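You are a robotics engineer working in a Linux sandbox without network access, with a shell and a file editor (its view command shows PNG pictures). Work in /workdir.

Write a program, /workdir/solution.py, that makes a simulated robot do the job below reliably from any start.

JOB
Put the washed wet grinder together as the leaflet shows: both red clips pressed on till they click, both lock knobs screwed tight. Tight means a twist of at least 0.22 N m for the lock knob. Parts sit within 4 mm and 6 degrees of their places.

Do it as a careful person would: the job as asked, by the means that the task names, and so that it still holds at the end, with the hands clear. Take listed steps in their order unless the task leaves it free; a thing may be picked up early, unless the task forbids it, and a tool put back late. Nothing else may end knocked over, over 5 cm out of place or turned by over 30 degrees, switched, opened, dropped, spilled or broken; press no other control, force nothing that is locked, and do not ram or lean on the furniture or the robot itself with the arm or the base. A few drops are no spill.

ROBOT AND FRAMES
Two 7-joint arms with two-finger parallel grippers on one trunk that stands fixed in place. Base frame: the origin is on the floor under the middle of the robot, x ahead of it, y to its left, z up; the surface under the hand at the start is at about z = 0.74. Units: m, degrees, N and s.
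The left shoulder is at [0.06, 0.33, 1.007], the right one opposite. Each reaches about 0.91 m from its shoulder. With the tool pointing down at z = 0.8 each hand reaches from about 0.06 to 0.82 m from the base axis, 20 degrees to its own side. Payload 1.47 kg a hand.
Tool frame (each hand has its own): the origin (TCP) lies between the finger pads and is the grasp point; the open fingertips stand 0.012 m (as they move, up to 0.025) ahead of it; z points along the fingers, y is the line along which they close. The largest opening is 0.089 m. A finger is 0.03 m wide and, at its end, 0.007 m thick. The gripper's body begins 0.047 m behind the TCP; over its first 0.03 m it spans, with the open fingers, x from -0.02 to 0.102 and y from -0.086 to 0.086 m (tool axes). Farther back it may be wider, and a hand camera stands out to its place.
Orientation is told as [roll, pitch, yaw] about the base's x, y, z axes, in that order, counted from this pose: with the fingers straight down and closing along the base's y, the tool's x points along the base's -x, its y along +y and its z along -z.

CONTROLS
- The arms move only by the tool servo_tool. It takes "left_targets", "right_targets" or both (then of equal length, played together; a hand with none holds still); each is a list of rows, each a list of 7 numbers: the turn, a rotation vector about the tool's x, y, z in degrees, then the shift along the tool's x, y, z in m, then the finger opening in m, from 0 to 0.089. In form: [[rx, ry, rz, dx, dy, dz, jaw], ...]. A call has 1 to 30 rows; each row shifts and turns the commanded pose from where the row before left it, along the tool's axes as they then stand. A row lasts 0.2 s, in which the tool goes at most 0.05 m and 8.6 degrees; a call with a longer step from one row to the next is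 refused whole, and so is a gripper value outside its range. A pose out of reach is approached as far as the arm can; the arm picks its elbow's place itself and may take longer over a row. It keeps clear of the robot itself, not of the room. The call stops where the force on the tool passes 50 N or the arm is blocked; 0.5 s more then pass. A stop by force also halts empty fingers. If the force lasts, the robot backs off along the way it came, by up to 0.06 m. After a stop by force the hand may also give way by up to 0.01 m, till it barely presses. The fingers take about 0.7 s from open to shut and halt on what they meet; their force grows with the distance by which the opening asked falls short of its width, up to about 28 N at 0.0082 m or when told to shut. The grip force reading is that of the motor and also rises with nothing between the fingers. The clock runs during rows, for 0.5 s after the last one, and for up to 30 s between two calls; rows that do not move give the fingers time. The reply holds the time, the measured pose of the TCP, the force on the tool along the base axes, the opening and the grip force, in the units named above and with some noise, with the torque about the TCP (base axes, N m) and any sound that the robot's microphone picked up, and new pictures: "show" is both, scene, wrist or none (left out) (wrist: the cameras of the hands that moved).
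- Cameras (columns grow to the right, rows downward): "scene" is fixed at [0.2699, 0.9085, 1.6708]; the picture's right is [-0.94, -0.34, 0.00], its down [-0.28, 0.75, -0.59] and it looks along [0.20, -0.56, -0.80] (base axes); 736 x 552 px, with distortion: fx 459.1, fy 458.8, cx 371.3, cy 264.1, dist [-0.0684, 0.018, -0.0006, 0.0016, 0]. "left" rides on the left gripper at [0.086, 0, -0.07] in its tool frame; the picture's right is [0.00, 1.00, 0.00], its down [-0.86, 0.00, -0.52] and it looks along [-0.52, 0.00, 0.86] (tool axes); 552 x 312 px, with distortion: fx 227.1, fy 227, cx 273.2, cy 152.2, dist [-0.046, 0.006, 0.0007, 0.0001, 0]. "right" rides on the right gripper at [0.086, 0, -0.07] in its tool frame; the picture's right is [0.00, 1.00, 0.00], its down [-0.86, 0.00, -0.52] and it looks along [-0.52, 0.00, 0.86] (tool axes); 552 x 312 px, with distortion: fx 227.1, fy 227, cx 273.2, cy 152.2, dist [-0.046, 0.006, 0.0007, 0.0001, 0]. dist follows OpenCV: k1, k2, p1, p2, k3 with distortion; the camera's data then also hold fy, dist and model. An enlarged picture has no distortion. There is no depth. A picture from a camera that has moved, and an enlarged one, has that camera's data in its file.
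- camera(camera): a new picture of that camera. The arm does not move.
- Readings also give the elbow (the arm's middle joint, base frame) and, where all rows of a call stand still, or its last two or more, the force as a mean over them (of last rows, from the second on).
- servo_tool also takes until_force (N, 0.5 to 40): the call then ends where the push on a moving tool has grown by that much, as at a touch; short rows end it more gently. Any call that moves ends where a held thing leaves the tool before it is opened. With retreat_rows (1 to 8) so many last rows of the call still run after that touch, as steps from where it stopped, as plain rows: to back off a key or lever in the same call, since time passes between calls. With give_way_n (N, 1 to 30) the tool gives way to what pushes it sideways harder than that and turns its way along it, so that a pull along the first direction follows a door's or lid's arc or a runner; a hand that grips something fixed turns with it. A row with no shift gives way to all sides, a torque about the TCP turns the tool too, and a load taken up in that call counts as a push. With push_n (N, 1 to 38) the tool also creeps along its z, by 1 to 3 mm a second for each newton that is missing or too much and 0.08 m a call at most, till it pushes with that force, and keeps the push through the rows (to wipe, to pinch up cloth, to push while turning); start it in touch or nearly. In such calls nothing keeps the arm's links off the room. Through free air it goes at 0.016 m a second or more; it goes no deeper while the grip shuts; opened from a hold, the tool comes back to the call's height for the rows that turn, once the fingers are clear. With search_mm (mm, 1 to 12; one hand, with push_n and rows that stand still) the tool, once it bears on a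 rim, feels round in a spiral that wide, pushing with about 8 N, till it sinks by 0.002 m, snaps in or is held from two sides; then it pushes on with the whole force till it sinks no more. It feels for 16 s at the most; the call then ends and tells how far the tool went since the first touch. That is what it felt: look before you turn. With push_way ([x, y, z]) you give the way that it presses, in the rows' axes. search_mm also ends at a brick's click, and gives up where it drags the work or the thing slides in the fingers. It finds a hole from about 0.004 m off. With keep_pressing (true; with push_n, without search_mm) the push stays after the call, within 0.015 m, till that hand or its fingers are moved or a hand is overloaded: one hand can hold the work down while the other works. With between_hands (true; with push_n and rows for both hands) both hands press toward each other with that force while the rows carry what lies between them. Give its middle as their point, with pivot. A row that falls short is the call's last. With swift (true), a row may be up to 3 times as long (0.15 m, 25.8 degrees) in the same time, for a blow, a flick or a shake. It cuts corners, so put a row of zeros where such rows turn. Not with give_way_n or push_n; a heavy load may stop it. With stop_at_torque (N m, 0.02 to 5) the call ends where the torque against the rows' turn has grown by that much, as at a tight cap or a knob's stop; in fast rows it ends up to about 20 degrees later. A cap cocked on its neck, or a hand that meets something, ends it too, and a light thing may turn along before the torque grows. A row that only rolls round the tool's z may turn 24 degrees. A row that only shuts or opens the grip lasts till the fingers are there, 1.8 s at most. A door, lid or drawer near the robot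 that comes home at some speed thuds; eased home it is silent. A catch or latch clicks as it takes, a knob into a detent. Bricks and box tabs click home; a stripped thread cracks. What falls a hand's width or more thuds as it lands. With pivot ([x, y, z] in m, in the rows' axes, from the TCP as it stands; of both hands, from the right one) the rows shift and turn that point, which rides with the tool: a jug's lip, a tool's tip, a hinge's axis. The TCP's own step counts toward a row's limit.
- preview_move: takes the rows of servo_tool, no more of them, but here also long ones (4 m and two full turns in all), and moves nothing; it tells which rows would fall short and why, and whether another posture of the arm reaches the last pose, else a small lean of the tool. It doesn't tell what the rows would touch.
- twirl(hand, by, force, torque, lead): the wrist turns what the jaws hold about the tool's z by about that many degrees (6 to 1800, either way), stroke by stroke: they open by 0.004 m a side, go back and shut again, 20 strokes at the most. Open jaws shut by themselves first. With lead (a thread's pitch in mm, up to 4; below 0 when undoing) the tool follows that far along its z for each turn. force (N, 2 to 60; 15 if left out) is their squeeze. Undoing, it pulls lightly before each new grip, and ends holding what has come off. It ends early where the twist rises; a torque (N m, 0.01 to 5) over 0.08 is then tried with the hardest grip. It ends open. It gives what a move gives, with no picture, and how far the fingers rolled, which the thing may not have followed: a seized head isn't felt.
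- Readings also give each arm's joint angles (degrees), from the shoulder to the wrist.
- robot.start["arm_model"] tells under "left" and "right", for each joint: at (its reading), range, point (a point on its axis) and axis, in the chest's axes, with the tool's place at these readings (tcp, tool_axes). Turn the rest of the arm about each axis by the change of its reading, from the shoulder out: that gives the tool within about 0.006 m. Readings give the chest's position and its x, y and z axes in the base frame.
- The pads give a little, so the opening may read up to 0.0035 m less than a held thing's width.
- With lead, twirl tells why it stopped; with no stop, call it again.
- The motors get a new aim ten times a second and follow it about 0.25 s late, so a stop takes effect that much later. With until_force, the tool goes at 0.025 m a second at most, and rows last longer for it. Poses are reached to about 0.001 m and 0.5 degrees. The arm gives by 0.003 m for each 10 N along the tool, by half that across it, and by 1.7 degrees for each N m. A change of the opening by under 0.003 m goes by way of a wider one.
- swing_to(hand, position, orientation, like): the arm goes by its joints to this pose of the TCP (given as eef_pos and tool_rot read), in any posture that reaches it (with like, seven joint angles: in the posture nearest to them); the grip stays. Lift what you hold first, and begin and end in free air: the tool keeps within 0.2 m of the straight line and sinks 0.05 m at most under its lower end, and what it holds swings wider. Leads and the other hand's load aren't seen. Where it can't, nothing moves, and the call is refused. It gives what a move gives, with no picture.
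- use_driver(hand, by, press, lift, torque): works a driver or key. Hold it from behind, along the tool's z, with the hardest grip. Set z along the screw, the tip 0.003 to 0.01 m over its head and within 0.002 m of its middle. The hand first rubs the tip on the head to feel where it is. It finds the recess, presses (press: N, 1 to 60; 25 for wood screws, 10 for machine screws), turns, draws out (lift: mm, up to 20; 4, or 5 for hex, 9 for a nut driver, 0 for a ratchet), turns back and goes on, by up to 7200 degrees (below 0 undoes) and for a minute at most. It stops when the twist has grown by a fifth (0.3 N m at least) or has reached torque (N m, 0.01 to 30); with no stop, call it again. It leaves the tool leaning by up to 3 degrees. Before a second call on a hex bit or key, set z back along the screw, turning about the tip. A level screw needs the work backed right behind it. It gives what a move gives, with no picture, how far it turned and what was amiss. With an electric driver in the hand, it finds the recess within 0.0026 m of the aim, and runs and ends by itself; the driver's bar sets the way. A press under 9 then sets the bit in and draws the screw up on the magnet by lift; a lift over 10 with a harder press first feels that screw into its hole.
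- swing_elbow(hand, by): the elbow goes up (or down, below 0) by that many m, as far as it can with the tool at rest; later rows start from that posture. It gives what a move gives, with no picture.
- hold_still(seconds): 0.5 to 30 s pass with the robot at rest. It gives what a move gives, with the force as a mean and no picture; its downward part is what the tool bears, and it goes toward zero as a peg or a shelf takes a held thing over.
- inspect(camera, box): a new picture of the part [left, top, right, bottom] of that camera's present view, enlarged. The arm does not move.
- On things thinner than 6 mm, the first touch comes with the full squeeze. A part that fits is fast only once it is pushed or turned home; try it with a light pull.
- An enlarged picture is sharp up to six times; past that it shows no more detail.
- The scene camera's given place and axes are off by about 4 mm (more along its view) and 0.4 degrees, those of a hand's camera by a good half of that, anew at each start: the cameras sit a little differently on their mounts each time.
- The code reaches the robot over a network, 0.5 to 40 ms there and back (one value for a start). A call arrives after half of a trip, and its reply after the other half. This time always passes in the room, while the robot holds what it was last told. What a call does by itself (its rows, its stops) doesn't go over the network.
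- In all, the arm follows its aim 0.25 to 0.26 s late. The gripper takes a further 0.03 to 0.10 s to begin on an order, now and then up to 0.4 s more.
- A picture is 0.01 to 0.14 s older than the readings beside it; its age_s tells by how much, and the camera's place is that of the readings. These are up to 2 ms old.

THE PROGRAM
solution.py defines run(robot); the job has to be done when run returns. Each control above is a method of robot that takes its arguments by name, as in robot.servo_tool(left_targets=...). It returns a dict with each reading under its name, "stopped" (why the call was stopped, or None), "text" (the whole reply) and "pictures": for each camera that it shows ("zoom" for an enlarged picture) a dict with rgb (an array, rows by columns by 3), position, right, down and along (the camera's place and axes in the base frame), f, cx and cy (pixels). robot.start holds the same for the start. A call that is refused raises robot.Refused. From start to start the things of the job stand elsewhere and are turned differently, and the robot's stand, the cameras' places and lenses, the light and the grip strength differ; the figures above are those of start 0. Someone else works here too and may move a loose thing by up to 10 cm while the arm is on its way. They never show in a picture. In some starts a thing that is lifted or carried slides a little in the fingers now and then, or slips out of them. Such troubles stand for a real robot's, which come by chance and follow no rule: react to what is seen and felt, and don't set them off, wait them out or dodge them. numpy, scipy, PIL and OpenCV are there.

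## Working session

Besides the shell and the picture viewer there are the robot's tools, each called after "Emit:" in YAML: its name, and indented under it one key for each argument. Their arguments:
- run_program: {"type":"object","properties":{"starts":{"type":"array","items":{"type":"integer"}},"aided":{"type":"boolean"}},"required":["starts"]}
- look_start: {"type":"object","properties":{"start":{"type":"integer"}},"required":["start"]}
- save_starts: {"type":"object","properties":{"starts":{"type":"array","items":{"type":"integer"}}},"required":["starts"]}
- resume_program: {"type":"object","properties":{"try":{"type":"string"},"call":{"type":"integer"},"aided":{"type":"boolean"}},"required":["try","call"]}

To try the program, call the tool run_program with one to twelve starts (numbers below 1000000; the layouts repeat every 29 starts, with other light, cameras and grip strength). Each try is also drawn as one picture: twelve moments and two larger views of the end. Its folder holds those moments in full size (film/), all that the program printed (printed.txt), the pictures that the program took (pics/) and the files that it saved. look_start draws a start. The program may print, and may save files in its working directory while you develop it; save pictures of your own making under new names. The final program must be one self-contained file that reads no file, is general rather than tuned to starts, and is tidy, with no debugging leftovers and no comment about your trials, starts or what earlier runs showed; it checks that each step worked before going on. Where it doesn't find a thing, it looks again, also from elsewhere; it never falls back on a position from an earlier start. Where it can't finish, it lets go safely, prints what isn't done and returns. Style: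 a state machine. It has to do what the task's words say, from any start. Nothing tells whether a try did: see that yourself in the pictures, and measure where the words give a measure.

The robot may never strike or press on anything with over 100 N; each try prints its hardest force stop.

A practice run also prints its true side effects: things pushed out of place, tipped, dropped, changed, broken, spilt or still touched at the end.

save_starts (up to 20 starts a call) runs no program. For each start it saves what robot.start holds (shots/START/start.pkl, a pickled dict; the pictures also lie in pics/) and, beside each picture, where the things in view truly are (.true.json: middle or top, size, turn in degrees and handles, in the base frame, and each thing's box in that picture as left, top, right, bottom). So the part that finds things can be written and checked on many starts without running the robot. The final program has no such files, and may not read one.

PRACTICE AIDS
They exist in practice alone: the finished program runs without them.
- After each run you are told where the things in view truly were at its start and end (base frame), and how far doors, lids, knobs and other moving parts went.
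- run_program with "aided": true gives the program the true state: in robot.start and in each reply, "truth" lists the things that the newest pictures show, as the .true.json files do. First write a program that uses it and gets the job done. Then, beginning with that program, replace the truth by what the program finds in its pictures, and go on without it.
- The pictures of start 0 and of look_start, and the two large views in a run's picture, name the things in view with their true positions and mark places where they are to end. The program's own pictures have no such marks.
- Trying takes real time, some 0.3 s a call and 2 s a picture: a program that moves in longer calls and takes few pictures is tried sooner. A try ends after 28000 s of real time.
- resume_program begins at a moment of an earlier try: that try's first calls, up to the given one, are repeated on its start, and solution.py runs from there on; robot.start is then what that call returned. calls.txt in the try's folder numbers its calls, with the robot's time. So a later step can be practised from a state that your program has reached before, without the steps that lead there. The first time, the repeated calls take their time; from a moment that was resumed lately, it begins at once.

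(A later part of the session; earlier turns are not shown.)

```bash
cd /workdir; cat src/e_bench.py
```

```text
# ---------------------------------------------------------------- room to move

LINK_RADIUS = 0.06
MOST_SLACK = 0.007
SIDE_ROOM = 0.51


def tangled(joints):
    """Whether the wrist is bent backward or turned over."""
    forearm, wrist = np.degrees(joints[4:6])
    return abs(forearm) > 110 or wrist < -25


class Bench:
    """What stands on the worktop, and the ways round it."""

    def __init__(self, rig):
        self.rig = rig
        self.things = [Thing(PEDESTAL, shift(*hand.shoulder[:2], TABLE)) for hand in rig.hands]
        self.places = np.zeros((0, 2))

    @property
    def extent(self):
        """The corners of the part of the worktop that things have been seen on."""
        return self.places.min(0), self.places.max(0)

    def note_places(self):
        middles = [thing.middle[:2] for thing in self.things if thing.kind is not PEDESTAL]
        self.places = np.r_[self.places, np.reshape(middles, (-1, 2))]

    def all(self, kind):
        return [thing for thing in self.things if thing.kind is kind]

    def one(self, kind):
        return self.all(kind)[0]

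    def loose(self, *kinds):
        return [thing for thing in self.things if thing.kind in (kinds or HANDLES) and not thing.support]

    def missing(self):
        """The kinds of which too few have been seen clearly."""
        return [kind for kind in LARGE + SMALL if sum(thing.score > CLEAR for thing in self.all(kind)) < kind.count]

    def correct(self, thing, frame):
        """Take a new pose for a thing, and for all that is fitted on it."""
        change = frame @ inverse(thing.frame)
        for rider in self.things:
            if rider.support is thing:
                self.correct(rider, change @ rider.frame)
        thing.frame = frame

    def screens(self, *skip):
        return [(thing.kind.bulk, thing.frame) for thing in self.things if thing not in skip]

    def gap(self, points, skip=(), cap=0.04):
        """The least distance from the points to any thing, or to the side of the work space."""
        low, high = points.min(0), points.max(0)
        side = min(-SIDE_ROOM, self.rig.right.reading("eef_pos")[1] - 0.12, self.places[:, 1].min(initial=0) - 0.17)
        gaps = [cap, low[1] - side]
        for thing in self.things:
            middle, size = thing.middle, np.linalg.norm(thing.kind.high - thing.kind.middle) + cap
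            if thing not in skip and (low < middle + size).all() and (high > middle - size).all():
                gaps.append(thing.gap(points, cap))
        return min(gaps)

    def arms_apart(self, hand, joints, other_joints):
        lines = hand.outline(joints)[:, None] - self.rig.other(hand).outline(other_joints)
        return np.linalg.norm(lines, axis=2).min() - 2 * LINK_RADIUS

    def arm_room(self, hand, joints, other_joints):
        """How much room the arm's links have to spare, from the things and from the other arm."""
        links = hand.links(joints)
        return min((self.arms_apart(hand, joints, other_joints) - 0.042) / 4, (links[:, 0].min() + 0.2) / 4,
                   self.gap(links, self.all(PEDESTAL) + [hand.load], 0.1) - LINK_RADIUS)

    def body(self, hand):
        """Points on the hand and on what it holds, in the tool's frame."""
        parts = list(hand_points(round(hand.width / MM)))
        if hand.load:
            parts.append(apply(hand.load.in_hand, hand.load.kind.bulk.point))
        return np.concatenate(parts)

    def floor(self, hand):
        """The height at which the hand is above any loose part, wherever that may have been put."""
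        return max([TABLE] + [thing.top for thing in self.loose() if thing is not hand.load]) + 0.015

    def arch(self, hand, poses, margin):
        """The poses, lifted like a taut string over the floor and over what stands in the way."""
        body, floor, heights = self.body(hand), self.floor(hand), []
        for frame in poses:
            points = apply(frame, body)
            least = max(0.0, floor - points[:, 2].min())
            lift = next((lift for lift in np.arange(least, 0.45, 0.012)
                         if self.gap(points + lift * UP, [hand.load]) >= margin), None)
            if lift is None:
                return None
            heights.append(frame[2, 3] + lift)
        lifted = [height > frame[2, 3] for height, frame in zip(heights, poses)]
        heights = [max([heights[i]] + [heights[k] for k in (i - 1, i + 1) if 0 <= k < len(poses) and lifted[k]])
                   for i in range(len(poses))]
        for i, k in itertools.combinations(range(len(poses)), 2):
            heights[i:k + 1] = np.maximum(heights[i:k + 1], np.linspace(heights[i], heights[k], k + 1 - i))
        descent = apply(poses[-1], body) + np.arange(0, heights[-1] - poses[-1][2, 3], 0.015)[:, None, None] * UP
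        if any(self.gap(points, [hand.load]) < 4 * MM for points in descent):
            return None
        return [raised(frame, height - frame[2, 3]) for height, frame in zip(heights, poses)] + [poses[-1]]

    def legs(self, hand, poses, slack):
        """The poses, cut where the elbow has to be swung up again; None if the arm can't follow them."""
        joints, other_joints, legs = hand.joints, self.rig.other(hand).joints, [[]]
        least = min(-slack, self.arm_room(hand, joints, other_joints) - MM)
        reach = max(REACH, hand.stretch(joints) + 4 * MM)
        for count, frame in enumerate(poses):
            joints = hand.solve(frame, joints, reach=reach)
            if joints is None or (np.abs(joints[4::2]) > np.maximum(np.radians([120, 171]), np.abs(hand.joints[4::2]))).any():
                return None
            if count > 1 and self.arm_room(hand, joints, other_joints) < least:
                return None
            legs[-1].append(frame)
            level = hand.levelled(joints) if count % 3 == 2 and count < len(poses) - 3 else None
            if level is not None:
                joints = level
                legs.append([])
        return legs

    def route(self, hand, goal):
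        """A clear way for the hand to the goal, in legs, or None."""
        goal_joints = hand.posture(goal)
        for (margin, slack), bulge in itertools.product(((0.03, 0.0), (0.014, 0.003), (0.009, MOST_SLACK)),
                                                        (0.0, -0.08, 0.07, -0.16)):
            poses = self.arch(hand, hand.sweep(goal, goal_joints, bulge), margin)
            legs = poses and self.legs(hand, poses, slack)
            if legs:
                return legs
        return None

    def take_route(self, hand, goal):
        hand.raise_elbow()
        for poses in self.route(hand, goal) or ():
            stopped = hand.follow(poses, 0.035 if hand.load else 0.048, 7.0 if hand.load else 8.4)
            if stopped is SHORT:
                return
            if stopped:
                raise Setback(stopped)
            hand.raise_elbow()

    def can_swing(self, hand, goal, goal_joints):
        """Whether a swing is sure to be clear: it keeps within 0.2 m of the straight line and sinks 0.05 m at most."""
        ends, other_joints = np.array([hand.tool[:3, 3], goal[:3, 3]]), self.rig.other(hand).joints
        radius = distance(hand.tool, goal) / 2 + 0.25
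        offsets = grid(radius, 0.02).reshape(-1, 3)
        lowest = ends[:, 2].min() - 0.05 - self.body(hand)[:, 2].max()
        swept = np.r_[ends.mean(0)[:2], lowest] + offsets[np.linalg.norm(offsets, axis=1) < radius]
        rooms = [self.arm_room(hand, joints, other_joints) for joints in np.linspace(hand.joints, goal_joints, 24)]
        return (lowest > self.floor(hand) and self.gap(swept, self.all(PEDESTAL) + [hand.load]) > 0.01
                and min(rooms) > min(rooms[0], 0.0) - MM)

    def unwind(self, hand):
        """Rise, then swing by the joints to a plain posture; tells whether that was needed and could be done."""
        height = TABLE + 0.35 + self.body(hand)[:, 2].max()
        postures = hand.plain_postures(height)
        if not postures or np.abs(postures[0][1] - hand.joints).max() < 0.2 or (hand.load and hand.load.kind is DRUM):
            return False
        climb = height - hand.tool[2, 3]
        for rise in (climb, climb / 2) if climb > 0 else ():
            if self.legs(hand, [raised(hand.tool, share * rise) for share in (0.25, 0.5, 0.75, 1.0)], MOST_SLACK):
                hand.follow([raised(hand.tool, rise)], 0.03)
                break
        for goal, joints in postures:
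            if self.can_swing(hand, goal, joints):
                hand.swing(goal, joints)
                return True
        return False

    def has_room(self, hand, goal):
        joints = hand.posture(goal)
        return (joints is not None and self.arm_room(hand, joints, self.rig.other(hand).joints) > -MOST_SLACK
                and self.gap(apply(goal, self.body(hand)), [hand.load]) > 4 * MM)

    def travel(self, hand, goal):
        """Take the hand to the goal, if need be by way of a plain posture; tells whether it got there."""
        if not hand.is_at(goal) and self.has_room(hand, goal):
            if tangled(hand.joints):
                self.unwind(hand)
            self.take_route(hand, goal)
            if not hand.is_at(goal) and self.unwind(hand):
                self.take_route(hand, goal)
        return hand.is_at(goal)

    def make_way(self, hand):
        """Park the hand that isn't about to work; where it has no way, the other one is parked first."""
        other = self.rig.other(hand)
        if not self.travel(other, other.park) and self.travel(hand, hand.park):
            self.travel(other, other.park)


# ---------------------------------------------------------------- grips

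class Grip:
    """The tool's pose in a part's frame; the fingers shut across `width` and reach `depth` down beside the part."""

    def __init__(self, frame, width, depth, cost):
        self.frame, self.width, self.depth, self.cost = frame, width, depth, cost


class Handle:
    """Where an upright part is gripped (mm, its own frame): the fingers shut across `width` at `centres`.

    They reach down to `lowest`; `yaws` are the ways the tool may face, `rolls` its turns round a stone's axle."""

    def __init__(self, width, centres, lowest, yaws, rolls=(0,)):
        self.width, self.centres, self.lowest = width * MM, np.array(centres) * MM, lowest * MM
        self.yaws, self.rolls = yaws, rolls

    def poses(self, pitch):
        for centre, yaw, roll in itertools.product(self.centres, self.yaws, self.rolls):
            frame = tool_pose((0, 0, 0), yaw, pitch)
            corners = apply(frame, [[x, 0, tip_reach(self.width)] for x in (-0.015, 0.015)]) + centre
            depth = (corners[:, 2].min() - self.lowest) / -frame[2, 2]
            yield shift(*centre) @ turn("x", roll) @ frame @ shift(z=depth)


ANY_WAY = range(0, 360, 15)
HANDLES = {  # the first one serves for fitting the part, the others only for moving it
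    COUPLER: [Handle(56, [(0, 0, 8)], 2.5, ANY_WAY)],
    DRUM: [Handle(6, [(-100.5, 0, 100)], 74, (90, 270))],
    BUSH: [Handle(22, [(0, 0, 7)], 2.5, ANY_WAY)],
    CRADLE: [Handle(20, [(0, 0, 85)], 68, ANY_WAY)],
    STONE: [Handle(56, [(0, 0, 28)], 21.5, (0, 180)), Handle(56, [(0, 0, 28)], 21.5, (0, 180), (-24, -12, 12, 24)),
            Handle(46, [(0, 0, 28)], 34, (90, 270))],
    CLIP: [Handle(27, [(-3, 0, 10), (3, 0, 10)], 4.5, (0, 180)), Handle(17, [(0, 0, 10)], 3, (90, 270))],
    WIPER: [Handle(17.6, [(0, -3, 33)], 20, (90, 270))],
    LID: [Handle(39, [(0, 0, 18)], 12, ANY_WAY)],
    ARM: [Handle(40, [(105, 0, 7), (80, 0, 7)], 2.5, (0, 180))],
    KNOB: [Handle(32, [(0, 0, 14)], 6, ANY_WAY)],
}
PITCHES = ((0,), (12, -12), (24, -24), (34, -34), (44, -44))


@functools.lru_cache(maxsize=None)
def upright_grips(kind, handles=None, tiers=None):
    """The grips by the first so many handles, at the first so many tiers of pitch."""
    return [Grip(frame, handle.width, kind.high[2] - handle.lowest, 0.8 * tier + 0.5 * rank)
            for rank, handle in enumerate(HANDLES[kind][:handles]) for tier, group in enumerate(PITCHES[:tiers])
            for pitch in group for frame in handle.poses(pitch)]


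def pinch(kind, before, after, yaw, pitch, cost):
    """A grip on a part resting at `before` that lets it be set down as at `after`, and the pose to let go at; or None.

    A wiper may be caught askew, since that only turns it about its own length."""
    before, after = turn("z", yaw) @ before, turn("z", yaw) @ after
    points, axes = apply(before, kind.look.point), tool_pose((0, 0, 0), 0, pitch)[:3, :3]
    across, askew = points[:, 1], 4 * MM if kind is WIPER else 0.05 * MM
    tips = apply(before, kind.middle) * [1, 0, 0] + [[x, 0, z] for x in np.arange(-0.024, 0.025, 1.5 * MM)
                                                     for z in np.arange(0, 0.04, MM)]
    corners = tips[:, None] + np.outer([-0.015, 0.015], axes[:, 0])
    drop = np.maximum(0, 2.4 * MM - apply(after @ inverse(before), corners)[..., 2].min(1))
    aside, _, behind = np.moveaxis((tips[:, None] - points) @ axes, 2, 0)
    caught = (np.abs(aside) < 0.016) & (behind > -MM)
    low, high = np.where(caught, across, 1).min(1), np.where(caught, across, -1).max(1)
    bite = np.minimum(*((behind * (np.abs(aside) < 0.013) * (np.abs(across - edge[:, None]) < askew)).max(1)
                        for edge in (low, high)))
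    off_centre = np.abs((apply(before, kind.middle) - tips) @ axes[:, 0])
    sound = (bite > 5 * MM) & (drop < 0.01) & (corners[..., 2].min(1) > 2.4 * MM) & (high - low > 0.011)
    best = np.argmax(sound - np.abs(bite - 0.018) - 0.2 * off_centre - 2 * drop)
    if not sound[best]:
        return None
    width, tip = high[best] - low[best], tips[best] + [0, (low[best] + high[best]) / 2, 0]
    frame = inverse(before) @ pose(tip, axes) @ shift(z=-tip_reach(width))
    return Grip(frame, width, points[:, 2].max() - corners[best, :, 2].min(), cost), raised(after, drop[best])


def swinging_pinches(kind, tilt, rolls):
    """Pinches that swing a fallen part up by as much as a quarter turn.

    The tool leans one way at first and the other way at last, less far to the side of its camera."""
    swing = min(tilt, 90)
    return list(filter(None, (pinch(kind, kind.resting(tilt, roll), kind.resting(tilt - swing, roll), yaw, share * swing, cost)
                              for roll in rolls for yaw, share, cost in ((0, 0.58, 0.0), (180, -0.42, 2.0)))))


def level_grips(kind, rest):
    """Grips for moving a fallen part as it lies."""
    found = (pinch(kind, rest, rest, yaw, pitch, 0.8 * tier + 0.5 * (yaw % 180 > 0))
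             for tier, group in enumerate(PITCHES) for pitch in group for yaw in range(0, 360, 90))
    return [grip for grip, _ in filter(None, found)]


# ---------------------------------------------------------------- planning

IMPOSSIBLE = math.inf
RELEASE = 0.008
HOVER = 0.022
HANGING = 58.0
FALLEN = 30.0
DEAR = 8.0


def alike(kind, frame):
    """The poses in which a part looks the same."""
    return [frame @ turn("z", angle) for angle in range(0, 360, kind.period or 15)]


class Move:
    """One part taken by one hand from where it lies to a target pose."""

    def __init__(self, cost, hand, thing, grip, opening, target):
        self.cost, self.hand, self.thing, self.grip = cost, hand, thing, grip
        self.opening, self.origin, self.target = opening, thing.frame, target


def cheapest(moves):
    return min(filter(None, moves), key=lambda move: move.cost, default=None)


class Planner:
    """Chooses hands, grips and places."""

    def __init__(self, bench):
        self.bench, self.rig = bench, bench.rig
        self.parked = {hand: hand.posture(hand.park) for hand in self.rig.hands}
        self.movers = dict.fromkeys(self.rig.hands, 2.5)
        self.failed = []

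    def arm_cost(self, hand, tool, rise):
        """The cost of the arm's posture with the tool at this pose, and straight above it."""
        cost, parked = 0.0, self.parked[self.rig.other(hand)]
        for frame in (tool, raised(tool, rise)):
            joints = hand.posture(frame)
            if joints is None or abs(joints[6]) > math.radians(153) or self.bench.arm_room(hand, joints, parked) < 0:
                return IMPOSSIBLE
            degrees = np.abs(np.degrees(joints))
            cost = max(cost, (max(0, degrees[6] - 120) / 30) ** 2 + (max(0, degrees[3] - 158) / 12) ** 2
                       + (max(0, 62 - degrees[3]) / 14) ** 2 + (max(0, degrees[4] - 50) / 30) ** 2
                       + (max(0, 10 - math.degrees(joints[5])) / 25) ** 2
                       + (max(0, 0.07 - self.bench.arms_apart(hand, joints, parked)) / 0.02) ** 2)
        return cost

    def hand_cost(self, tool, openings, thing, frame):
        """The cost of how near the hand comes to things, with `thing` standing at `frame`, and of a poor view."""
        tips, rest = (apply(tool, np.concatenate(points))
                      for points in zip(*(hand_points(round(opening / MM)) for opening in openings)))
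        tips, rest = (np.r_[points, points + 0.018 * UP] for points in (tips, rest))
        tip_gap = self.bench.gap(tips, [thing], 0.012)
        rest_gap = min(self.bench.gap(rest, [thing], 0.02), Thing(thing.kind, frame).gap(apply(tool, PALM), 0.02),
                       rest[:, 2].min() - TABLE)
        if tip_gap < 1.2 * MM or rest_gap < 3.5 * MM or tips[:, 2].min() < TABLE + 1.5 * MM:
            return IMPOSSIBLE
        slant = 180 - lean(tool @ CAMERA)
        return (max(0, 0.01 - tip_gap) / 0.005) ** 2 + (max(0, 0.016 - rest_gap) / 0.007) ** 2 + max(0, slant - 35) / 15

    def history_cost(self, hand, tool):
        """A hand that has failed costs more, and most with a grip like the one that it failed with."""
        return sum(1 + 2 * (angle_between(tool, tried) < 40) for other, tried in self.failed if other is hand)

    def pick_cost(self, hand, thing, grip):
        """The cost of taking the thing with this grip, and the best opening."""
        tool, width = thing.frame @ grip.frame, grip.width
        cost = self.arm_cost(hand, tool, 0.07) + self.history_cost(hand, tool)
        if cost == IMPOSSIBLE:
            return cost, None
        return min((cost + extra + self.hand_cost(tool, (width, width + spare), thing, thing.frame), width + spare)
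                   for spare, extra in ((0.018, 0.0), (0.009, 0.6)))

    def put_cost(self, hand, thing, grip, target, rise):
        tool, openings = target @ grip.frame, (grip.width, grip.width + RELEASE)
        cost = self.arm_cost(hand, tool, rise)
        return cost if cost == IMPOSSIBLE else cost + self.hand_cost(tool, openings, thing, target)

    def best_move(self, hands, thing, grips, targets, rise):
        """The best way to take the thing to any of the target poses, or None; `hands` maps each to its cost."""
        def outlay(way):
            return hands[way[0]] + way[1].cost

        best, least, puts = None, IMPOSSIBLE, {}
        for start, ways in itertools.groupby(sorted(itertools.product(hands, grips), key=outlay), outlay):
            picks = [(*self.pick_cost(hand, thing, grip), hand, grip) for hand, grip in ways if start < least]
            for (cost, opening, hand, grip), target in itertools.product(sorted(picks, key=lambda pick: pick[0]), targets):
                if start + cost < least:
                    key = (hand, grip.width, *np.round(target @ grip.frame, 3).flat)
                    if key not in puts:
                        puts[key] = self.put_cost(hand, thing, grip, target, rise)
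                    total = start + cost + puts[key] + angle_between(thing.frame, target) / 600
                    if total < least:
                        best, least = Move(total, hand, thing, grip, opening, target), total
        return best

    def fitting(self, fitters, thing, seat, targets, tiers=4):
        """The best move that takes the thing straight to a seat, or None."""
        if thing.kind is DRUM:
            return self.rolling_move(fitters, thing, targets)
        grips = upright_grips(thing.kind, 1, 1 if seat.thread else tiers)
        return self.best_move(fitters, thing, grips, targets, seat.entry + 0.014)

    def free_spots(self, thing):
        """Places among the parts with room round them, those in easy reach of both hands first."""
        low, high = self.bench.extent
        spots = [np.array([x, y, TABLE]) for x in np.arange(low[0] + 0.02, high[0], 0.025)
                 for y in np.arange(low[1], high[1], 0.025)]
        ring = np.c_[circle(thing.kind.radius, count=12), np.full(12, 0.005)]
        ring = np.r_[ring, ring * [0.5, 0.5, 1], [[0, 0, 0.005]]]
        ranked = []
        for spot in spots:
            room = self.bench.gap(spot + ring, [thing], 0.07)
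            strain = sum((np.linalg.norm((spot - hand.shoulder)[:2]) - 0.48) ** 2 for hand in self.rig.hands)
            if room > 0.02 and spot[0] - thing.kind.radius > low[0] - 0.02:
                ranked.append((30 * strain + 20 * (0.07 - room), spot))
        kept = []
        for _, spot in sorted(ranked, key=lambda item: item[0]):
            if all(np.linalg.norm(spot - other) > 0.05 for other in kept):
                kept.append(spot)
        return kept[:8]

    def relay(self, thing, rest, move_on, move_to):
        """A move (from `move_to`) that rests the thing at a free spot where `move_on` finds its next move, or None."""
        kind, origin, best = thing.kind, thing.frame, None
        angles = range(0, 360 if lean(rest) > FALLEN else kind.period or 1, 45)
        for spot in self.free_spots(thing):
            for staged in turned(kind, spot, angles, rest):
                thing.frame = staged
                onward = move_on()
                thing.frame = origin
                move = onward and (best is None or onward.cost < best.cost) and move_to(staged)
                if move:
                    move.cost += onward.cost
                    best = cheapest([best, move])
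            if best:
                return best
        return None

    def staging(self, fitters, thing, seat, targets):
        """A move to a free spot from which an upright thing can be taken on to a seat, or None."""
        def move_to(staged):
            if thing.kind is DRUM:
                return self.rolling_move(self.movers, thing, alike(DRUM, staged))
            return self.best_move(self.movers, thing, upright_grips(thing.kind), alike(thing.kind, staged), 0.04)

        return self.relay(thing, np.eye(4), lambda: self.fitting(fitters, thing, seat, targets, 2), move_to)

    def righting(self, thing):
        """A move that stands a fallen thing up, or lays an overturned one on its side; else one that turns it to suit."""
        kind, tilt = thing.kind, lean(thing.frame)
        roll = math.degrees(math.atan2(thing.frame[2, 1], -thing.frame[2, 0]))
        pinches = swinging_pinches(kind, tilt, range(0, 360, 90) if tilt > 170 else [roll])
        spots = self.free_spots(thing)

        def swing():
            moves = (cheapest(self.best_move(self.movers, thing, [grip], turned(kind, spot, range(0, 360, 30), after), 0.04)
                              for grip, after in pinches) for spot in spots)
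            return next(filter(None, moves), None)

        direct = swing()
        if direct and direct.cost < DEAR + 4:
            return direct
        rest = kind.resting(tilt, roll)
        grips = level_grips(kind, rest)
        return cheapest([direct, self.relay(thing, rest, swing,
                                            lambda staged: self.best_move(self.movers, thing, grips, [staged], 0.04))])

    def clearing(self, thing):
        """A move that takes the loose part nearest to the thing away to a free spot, or None."""
        points = apply(thing.frame, thing.kind.bulk.point)
        gaps = {other: other.gap(points, 0.05) for other in self.bench.loose()
                if other is not thing and other.kind is not DRUM and lean(other.frame) < FALLEN}
        for other in sorted((other for other in gaps if gaps[other] < 0.05), key=gaps.get):
            spots = [spot for spot in self.free_spots(other) if np.linalg.norm(spot - thing.middle) > other.kind.radius + 0.1]
            targets = [frame for spot in spots[:3] for frame in turned(other.kind, spot, range(0, 360, 60))]
            move = self.best_move(self.movers, other, upright_grips(other.kind), targets, 0.04)
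            if move:
                return move
        return None

    def rolling_cost(self, hand, drum, frame, grip):
        """The cost of rolling the drum over its edge between standing at `frame` and hanging from the hand."""
        edge = apply(frame, [0.104, 0, -0.02])
        if edge[2] < TABLE:
            borne = edge[0] > self.bench.extent[0][0] - 0.02
        else:
            base = self.bench.one(BASE)
            borne = BASE.bulk.holds(apply(inverse(base.frame), [edge]), -0.011)[0]
        cost = self.hand_cost(frame @ grip.frame, (0.004, 0.024), drum, frame) if borne else IMPOSSIBLE
        for angle in np.linspace(0, HANGING, 4):
            if cost < IMPOSSIBLE:
                points = apply(tipped(frame, angle), DRUM.bulk.point)
                points = points[(points[:, 2] > frame[2, 3] + 0.025) | (edge[2] < TABLE)]
                gap = self.bench.gap(points, [drum, self.bench.one(COUPLER)], 0.025)
                cost += IMPOSSIBLE if angle and gap < 0.004 else ((0.025 - gap) / 0.02) ** 2
                cost += self.arm_cost(hand, tipped(frame, angle) @ grip.frame, 0.1) / 4
        return cost

    def rolling_move(self, hands, drum, targets):
        """The drum is too heavy to be held level by friction, so it is rolled up, carried hanging and rolled down."""
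        moves = []
        for hand, grip in itertools.product(hands, upright_grips(DRUM, 1, 1)):
            ups = [(self.rolling_cost(hand, drum, frame, grip) + self.history_cost(hand, frame @ grip.frame), frame)
                   for frame in alike(DRUM, drum.frame)]
            downs = [(self.rolling_cost(hand, drum, on_foot(target), grip), target) for target in targets]
            for (up, origin), (down, target) in itertools.product(ups, downs):
                if up + down < IMPOSSIBLE:
                    cost = hands[hand] + up + down + angle_between(origin, target) / 200
                    moves.append(Move(cost, hand, drum, grip, 0.024, target))
                    moves[-1].origin = origin
        return cheapest(moves)


def on_foot(target):
    """Where the drum would stand on its foot; on the coupler it sits a little higher."""
    return raised(target, -3 * MM) if target[2, 3] > TABLE + 0.04 else target
```

```bash
cd /workdir; cat src/f_steps.py src/g_eyes.py
```

```text
# ---------------------------------------------------------------- the leaflet's steps

class Seat:
    """The place of one part, as a pose in the frame of its `support`.

    The part slides on over the last `entry` mm, of which the last `thread` mm are screwed."""

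    def __init__(self, kind, support, frame, entry, thread=0):
        self.kind, self.support, self.frame, self.entry, self.thread = kind, support, frame, entry * MM, thread * MM


def on_both_sides(kind, frame, entry):
    return [Seat(kind, CRADLE, turn("z", angle) @ frame, entry) for angle in (0, 180)]


SEATS = (
    Seat(COUPLER, BASE, at(0, 0, 85), 13),
    Seat(DRUM, BASE, at(0, 0, 87), 8),
    Seat(BUSH, DRUM, at(0, 0, 27), 42),
    Seat(CRADLE, DRUM, at(0, 0, 33), 31),
    *on_both_sides(STONE, at(49, 0, -6), 44),
    *on_both_sides(CLIP, at(79.25, 0, 53), 9),
    *on_both_sides(WIPER, at(0, 60, 7.4), 27),
    Seat(LID, DRUM, at(0, 0, 103), 48),
    Seat(ARM, BASE, at(0, 0, TOWER_TOP), 26),
    Seat(KNOB, BASE, at(STUD_X, -STUD_Y, 235), 13, 8),
    Seat(KNOB, BASE, at(STUD_X, STUD_Y, 235), 13, 8),
)


# ---------------------------------------------------------------- finding and measuring

CUBE = np.array(list(itertools.product((-1, 1), repeat=3)))
SUPPORT_SPREAD = {BASE: spread(0.6, 0.6, 0.2, 0.03, 0.03, 0.15), DRUM: spread(1.5, 1.5, 0.3, 0.1, 0.1, 0),
                  CRADLE: spread(1, 1, 0.3, 0.25, 0.25, 8)}
SLIDES = ((0, 0), (5, 0), (-5, 0), (10, 0), (2, 10), (2, -10), (15, 0), (10, 10), (10, -10), (20, 0), (25, 0))


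def nearest_alike(kind, frame, like):
    """Of the poses in which the part looks as at `frame`, the one turned most nearly as `like`."""
    twist = heading(inverse(frame) @ like)
    return frame @ turn("z", twist - wrap(twist, kind.period) if kind.period else twist)


def pad_frame(tool):
    """The middle of the pads, with y across them and z upward along them."""
    across = tool[:3, 1]
    upward = unit(UP - across * across[2])
    return pose(apply(tool, [0, 0, 0.01]), np.c_[cross(across, upward), across, upward])


def overlap(thing, other):
    """Whether two things would take up the same room."""
    def core(one):
        return apply(one.frame, one.kind.middle + 0.7 * (one.kind.bulk.point - one.kind.middle))
    return min(thing.gap(core(other), 0.01), other.gap(core(thing), 0.01)) < 0


class Eyes:
    """Finds things and measures them with the cameras."""

    def __init__(self, bench):
        self.bench, self.rig = bench, bench.rig
        self.scene = View(self.rig.robot.start["pictures"]["scene"], np.eye(4))
        self.overviews = []
        self.all_upright = True

    def zoom(self, hand, points, margin):
        return hand.close_up((np.asarray(points)[:, None] + margin * CUBE).reshape(-1, 3))

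    def zoom_on(self, hand, kind, frame, margin):
        view = self.zoom(hand, apply(frame, kind.box), margin)
        if view is None:
            raise Setback(f"the {kind.name} is out of view")
        return view

    def look_from(self, hand, point, range_, spin, slant=0):
        """Aim the camera at the point, as near the slant as the arm allows; tells whether the hand got there."""
        goals = [hand.aim(point, range_, spin, outward) for outward in (0, 15, 31, 45)]
        for goal in sorted(goals, key=lambda goal: abs(180 - lean(goal @ CAMERA) - slant)):
            if self.bench.gap(apply(goal, self.bench.body(hand))) > 0.025 and self.bench.travel(hand, goal):
                hand.wait()
                return True
        return False

    def look_out(self, point, range_, spins):
        """Bring a camera over the point; gives its hand, or None."""
        for hand in self.rig.hands[::1 if point[1] > -0.05 else -1]:
            self.bench.make_way(hand)
            if any(self.look_from(hand, point, range_, spin) for spin in spins):
                hand.set_jaw(max(hand.jaw, WIDE * (self.bench.gap(apply(hand.tool, hand_points(89)[1])) > 0.02)))
                return hand
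        return None

    # finding

    def find_leaflet(self):
        """The leaflet is the tallest thing, so it is placed roughly from the scene camera before the arms move."""
        for guess in sightings(self.scene, LEAFLET, np.array([0.7, 0.15, TABLE]), 0.4, [])[:1]:
            self.bench.things.append(Thing(LEAFLET, guess.frame))

    def refine_leaflet(self, view):
        """No one picture of a hand's camera shows all of the leaflet, so it is fitted to all of them together."""
        self.overviews.append(view)
        for leaflet in self.bench.all(LEAFLET):
            guesses = sightings(view, LEAFLET, np.r_[leaflet.middle[:2], TABLE], 0.2, [])
            frames = [fit(LEAFLET.look, guess.frame, self.overviews, spread(8, 8, 0, 0, 0, 2), 0.012)
                      for guess in [leaflet] + guesses]
            leaflet.frame = max(frames, key=lambda frame: evidence(LEAFLET, frame, self.overviews + [self.scene], [], 4 * MM))

    def rests(self, kind):
        return UPRIGHT if self.all_upright else kind.rests

    def scan(self, hand, view):
        """Take in what the hand's camera shows; each likely thing is tried in an enlarged picture."""
        along = view.frame[:3, 2]
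        centre = view.eye + along * (TABLE - view.eye[2]) / along[2]
        for kind in LARGE + SMALL:
            if sum(thing.score > SURE for thing in self.bench.all(kind)) == kind.count:
                continue
            screens = self.bench.screens(*[thing for thing in self.bench.things if thing.score <= SURE and (
                thing.kind in SMALL or thing.kind is kind)])
            for guess in sightings(view, kind, centre, 0.42, screens, self.rests(kind))[:kind.count + 1]:
                if guess.score > 0.25:
                    self.confirm(hand, guess, screens)

    def confirm(self, hand, guess, screens):
        kind = guess.kind
        if any(other.score > SURE for other in self.rivals(Thing(kind, guess.frame))):
            return
        best = self.sight_closely(hand, kind, guess.frame, screens, [raised(rest, TABLE) for rest in self.rests(kind)])
        if best and best.score > SEEN:
            thing = Thing(kind, best.frame, best.score)
            thing.sighting, thing.upset, rivals = best, len(self.rests(kind)) > 1, self.rivals(thing)
            if all(rival.score < thing.score for rival in rivals):
                self.bench.things = [other for other in self.bench.things if other not in rivals] + [thing]

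    def rivals(self, thing):
        """The known things that can't be right if this one is."""
        rivals = [other for other in self.bench.things if other.kind is not LEAFLET and overlap(thing, other)]
        twins = sorted((other for other in self.bench.all(thing.kind) if other not in rivals), key=lambda twin: -twin.score)
        return rivals + twins[thing.kind.count - 1:]

    def sight_closely(self, hand, kind, frame, screens, rests):
        """The pose of a thing expected at `frame`, from an enlarged picture; another must show clearly better."""
        view = self.zoom(hand, apply(frame, kind.box), 0.012)
        if view is None:
            return None
        first = Sighting(view, kind, frame, 3 * MM, screens)
        others = [Sighting(view, kind, reversed_about(frame, [0, 0, 0]), 3 * MM, screens)] if kind is WIPER else []
        if first.score < 0.55 and kind is not BASE:
            place = apply(frame, kind.middle) * [1, 1, 0]
            others += sight_near(view, kind, place, 0.02 if kind is WIPER else 0.012, screens, rests)
        return best_first([first] + [other for other in others if other.score > first.score + 0.04])[0]

    def relocate(self, hand, thing):
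        """Measure a loose thing anew; tells whether it is still about where it was."""
        if thing.middle[2] > TABLE + 0.085:
            frame = self.measure_fitted(hand, thing)
            thing.frame = thing.frame if frame is None else frame
            return frame is not None
        best = self.sight_closely(hand, thing.kind, thing.frame, self.bench.screens(thing), [thing.frame])
        if best is None or best.score <= SEEN:
            return False
        thing.frame, thing.score, thing.sighting = nearest_alike(thing.kind, best.frame, thing.frame), best.score, best
        return True

    def view_round(self, thing):
        """Enlarged pictures of a thing, taken at a slant from several sides."""
        views, place = [], thing.middle
        hand = self.look_out(place, 0.3, (180, 90, 270))
        for spin in range(30, 360, 60) if hand else ():
            if any(self.look_from(hand, place, range_, spin, 31) for range_ in (0.2, 0.28)):
                views.append(self.zoom(hand, [place], thing.kind.radius + 0.012))
        return [view for view in views if view]

    def tell_rest(self, thing, views):
        """Find which way up a thing lies, taking it as upright in doubt; tells whether the views show it at all."""
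        kind, screens, place = thing.kind, self.bench.screens(thing), np.r_[thing.middle[:2], TABLE]
        frames = [sighting.frame for view, rest in itertools.product(views[::1 + len(views) // 5], kind.rests)
                  for sighting in sight_near(view, kind, place, 0.016, screens, [rest])[:1]]
        frames = [fit(kind.look, frame, views, spread(3, 3, 0, 0, 0, 8), 3 * MM, screens, pose(apply(frame, kind.middle)))
                  for frame in [thing.frame] + frames + [reversed_about(frame, kind.middle) for frame in frames]]
        thing.frame = max(frames, key=lambda frame: evidence(kind, frame, views, screens) * (1 + 0.03 * (lean(frame) < FALLEN)))
        score = agreement(kind, thing.frame, views, screens)
        thing.score = max(thing.score, score)
        return score > SEEN

    def recheck(self, hand, view):
        """Forget the loose things in plain view that are no longer where they were."""
        for thing in self.bench.loose():
            plain = Match(view, thing.kind.look, thing.frame, self.bench.screens(thing)).share > 0.9
            if plain and not self.relocate(hand, thing):
                self.bench.things.remove(thing)

    def view_machine(self):
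        """Pictures of the whole machine from above."""
        hands = (self.look_out(self.bench.one(BASE).middle, 0.36, [spin]) for spin in (180, 90, 270))
        return [hand.picture() for hand in hands if hand]

    def find_machine(self, views):
        """Find anew where the base stands and how the cradle is turned; what is fitted on them goes along."""
        base = self.bench.one(BASE)
        self.find_again(base, [guess.frame for view in views
                               for guess in sightings(view, BASE, np.r_[base.middle[:2], TABLE], 0.16, [])], views)
        for cradle in self.bench.all(CRADLE):
            if cradle.support:
                self.find_again(cradle, [cradle.frame @ turn("z", angle) for angle in range(-90, 90, 4)], views)

    def find_again(self, thing, guesses, views):
        """Move a thing to the best of the guesses, if the views bear that out clearly better than its known pose."""
        kind, screens = thing.kind, [(drum.kind.bulk, drum.frame) for drum in self.bench.all(DRUM) if thing.support]
        guess = max([thing.frame] + guesses, key=lambda frame: evidence(kind, frame, views, screens, 3 * MM))
        frame = fit(kind.look, guess, views, spread(*(0.5, 0.5) if thing.support else (8, 8), 0, 0, 0, 4), 4 * MM, screens)
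        if agreement(kind, frame, views, screens) > max(0.2, agreement(kind, thing.frame, views, screens) + 0.12):
            self.bench.correct(thing, frame)

    # measuring

    def calibrate(self, hand):
        """Measure the base from several sides, and with it how the camera sits on the hand."""
        base = self.bench.one(BASE)
        known = self.rig.other(hand).calibrated
        drive, studs = apply(base.frame, [[0, 0, 0.09], [STUD_X * MM, 0, 0.235]])
        ring = apply(base.frame, np.c_[circle(108), np.full(48, 84)] * MM)
        pair = apply(base.frame, [[STUD_X * MM, y * MM, 0.235] for y in (-STUD_Y, STUD_Y)])
        self.bench.make_way(hand)
        views = []
        for point, range_, spin in ((drive, 0.22, 270), (studs, 0.18, 270), (studs, 0.18, 180), (drive, 0.28, 180),
                                    (drive, 0.22, 90), (studs, 0.18, 90), (studs, 0.2, 30), (drive, 0.27, 30)):
            if self.look_from(hand, point, range_, spin):
                views += ([self.zoom(hand, [drive], 0.012), self.zoom(hand, ring, 0)] if point is drive
                          else [self.zoom(hand, pair, 0.022)])
        views = [view for view in views if view]
        if len(views) < (3 if known else 6):
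            return
        screens = self.bench.screens(base)
        unsure = spread(0.6, 0.6, 0.2, 0.03, 0.03, 0.15) if known else spread(6, 6, 0.5, 0.01, 0.01, 2)
        frame = fit_coarsely(BASE.look, base.frame, views, unsure)
        for reach in (3 * MM, 1.5 * MM):
            frame = fit(BASE.look, frame, views, unsure, reach, screens, mount_unsure=spread(3, 3, 3, 0.4, 0.4, 0.4))
        hand.calibrated = agreement(BASE, frame, views, screens) > SURE
        if not hand.calibrated:
            hand.mount[:] = np.eye(4)
        elif not known:
            base.frame, base.score = frame, 1.0

    def refit(self):
        """Place the things anew along their lines of sight, now that the cameras are known better."""
        for thing in self.bench.loose():
            if thing.sighting:
                eye, middle = thing.sighting.view.eye, thing.middle
                ray = apply(thing.sighting.view.frame, thing.sighting.line) - eye
                thing.frame = shift(*(eye + ray * (middle[2] - eye[2]) / ray[2] - middle)) @ thing.frame

    def measure_grip(self, hand, thing, grip):
        """Where the thing is in the shut hand while it still stands; all but the drum are pushed to the pads' middle."""
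        hand.wait()
        view = self.zoom_on(hand, thing.kind, thing.frame, 0.006)
        pads, start, unsure = pad_frame(view.tool), thing.frame, spread(3, 3, 0.1, 0.1, 0.1, 5)
        if thing.kind is not DRUM:
            aside = apply(inverse(view.tool) @ start, grip.frame[:3, 3])[1]
            start, unsure = shift(*-aside * pads[:3, 1]) @ start, spread(3, 0.2, 0.1, 0.1, 0.1, 5)
        thing.frame = fit(thing.kind.look, start, [view], unsure, 2.5 * MM, self.bench.screens(thing), pads)
        thing.in_hand = inverse(view.tool) @ thing.frame

    def measure_slide(self, hand):
        """Allow for any slide of the held thing, which goes down along the pads and round their middle."""
        thing, shape = hand.load, hand.load.kind.look
        hand.wait()
        view = self.zoom_on(hand, thing.kind, hand.tool @ thing.in_hand, 0.012)
        held, screens, pads = view.tool @ thing.in_hand, self.bench.screens(thing), pad_frame(view.tool)
        rated = [(Match(view, shape, held, screens).quality() + 0.03, held)]
        for drop, tilt in SLIDES:
            start = pads @ shift(z=-drop * MM) @ turn("y", tilt) @ inverse(pads) @ held
            frame = fit(shape, start, [view], spread(0.7, 0.3, 4, 0.5, 5, 2), 3 * MM, screens, pads)
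            match, (x, _, z) = Match(view, shape, frame, screens), apply(inverse(view.tool) @ frame, thing.kind.bulk.point).T
            pinched = ((np.abs(x) < 0.015) & (z < tip_reach(hand.width) - MM)).any()
            climb = apply(frame @ inverse(held), pads[:3, 3])[2] - pads[2, 3]
            if pinched and len(match.index) > 15 and match.quality() > SEEN:
                rated.append((match.quality() - 0.02 * bool(drop) - 0.04 * max(0.0, climb / MM - 0.5), frame))
            if max(quality for quality, _ in rated) > 0.55:
                break
        thing.frame = max(rated, key=lambda item: item[0])[1]
        thing.in_hand = inverse(view.tool) @ thing.frame

    def view_support(self, hand, support, seat):
        """Pictures of what the held part is to sit on: of all of it, and of the seat."""
        hand.wait()
        views = [self.zoom(hand, apply(support.frame, support.kind.box), 0), self.zoom(hand, [seat[:3, 3]], 0.035)]
        views = [view for view in views if view]
        for view in views:
            view.screens.append((hand.load.kind.bulk, view.tool @ hand.load.in_hand))
        return views

    def measure_support(self, hand, support, views):
        """The support's pose as this hand's camera sees it."""
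        screens, start = self.bench.screens(support, hand.load), support.frame
        if support.support:
            start = raised(start, (support.support.frame @ support.seat.frame)[2, 3] - start[2, 3])
        frame = fit(support.kind.look, start, views, SUPPORT_SPREAD[support.kind], 3 * MM, screens)
        if agreement(support.kind, frame, views, screens) < 0.2:
            return support.frame
        if support.support:
            self.bench.correct(support, frame)
        return frame

    def measure_fitted(self, hand, thing):
        """The pose of a part that has just been let go, or None if it doesn't show there."""
        hand.wait()
        kind, screens = thing.kind, self.bench.screens(thing)
        view = self.zoom_on(hand, kind, thing.frame, 0.024 if kind is WIPER else 0.008)
        starts = [thing.frame] + ([reversed_about(thing.frame, [0, 0, 0])] if kind is WIPER else [])
        frames = [fit(kind.look, start, [view], spread(1.5, 1.5, 1.5, 1.5, 1.5, 5), 2.5 * MM, screens,
                      pose(apply(start, kind.middle))) for start in starts]
        frame = max(frames, key=lambda frame: evidence(kind, frame, [view], screens))
        return frame if agreement(kind, frame, [view], screens) > SEEN else None
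```

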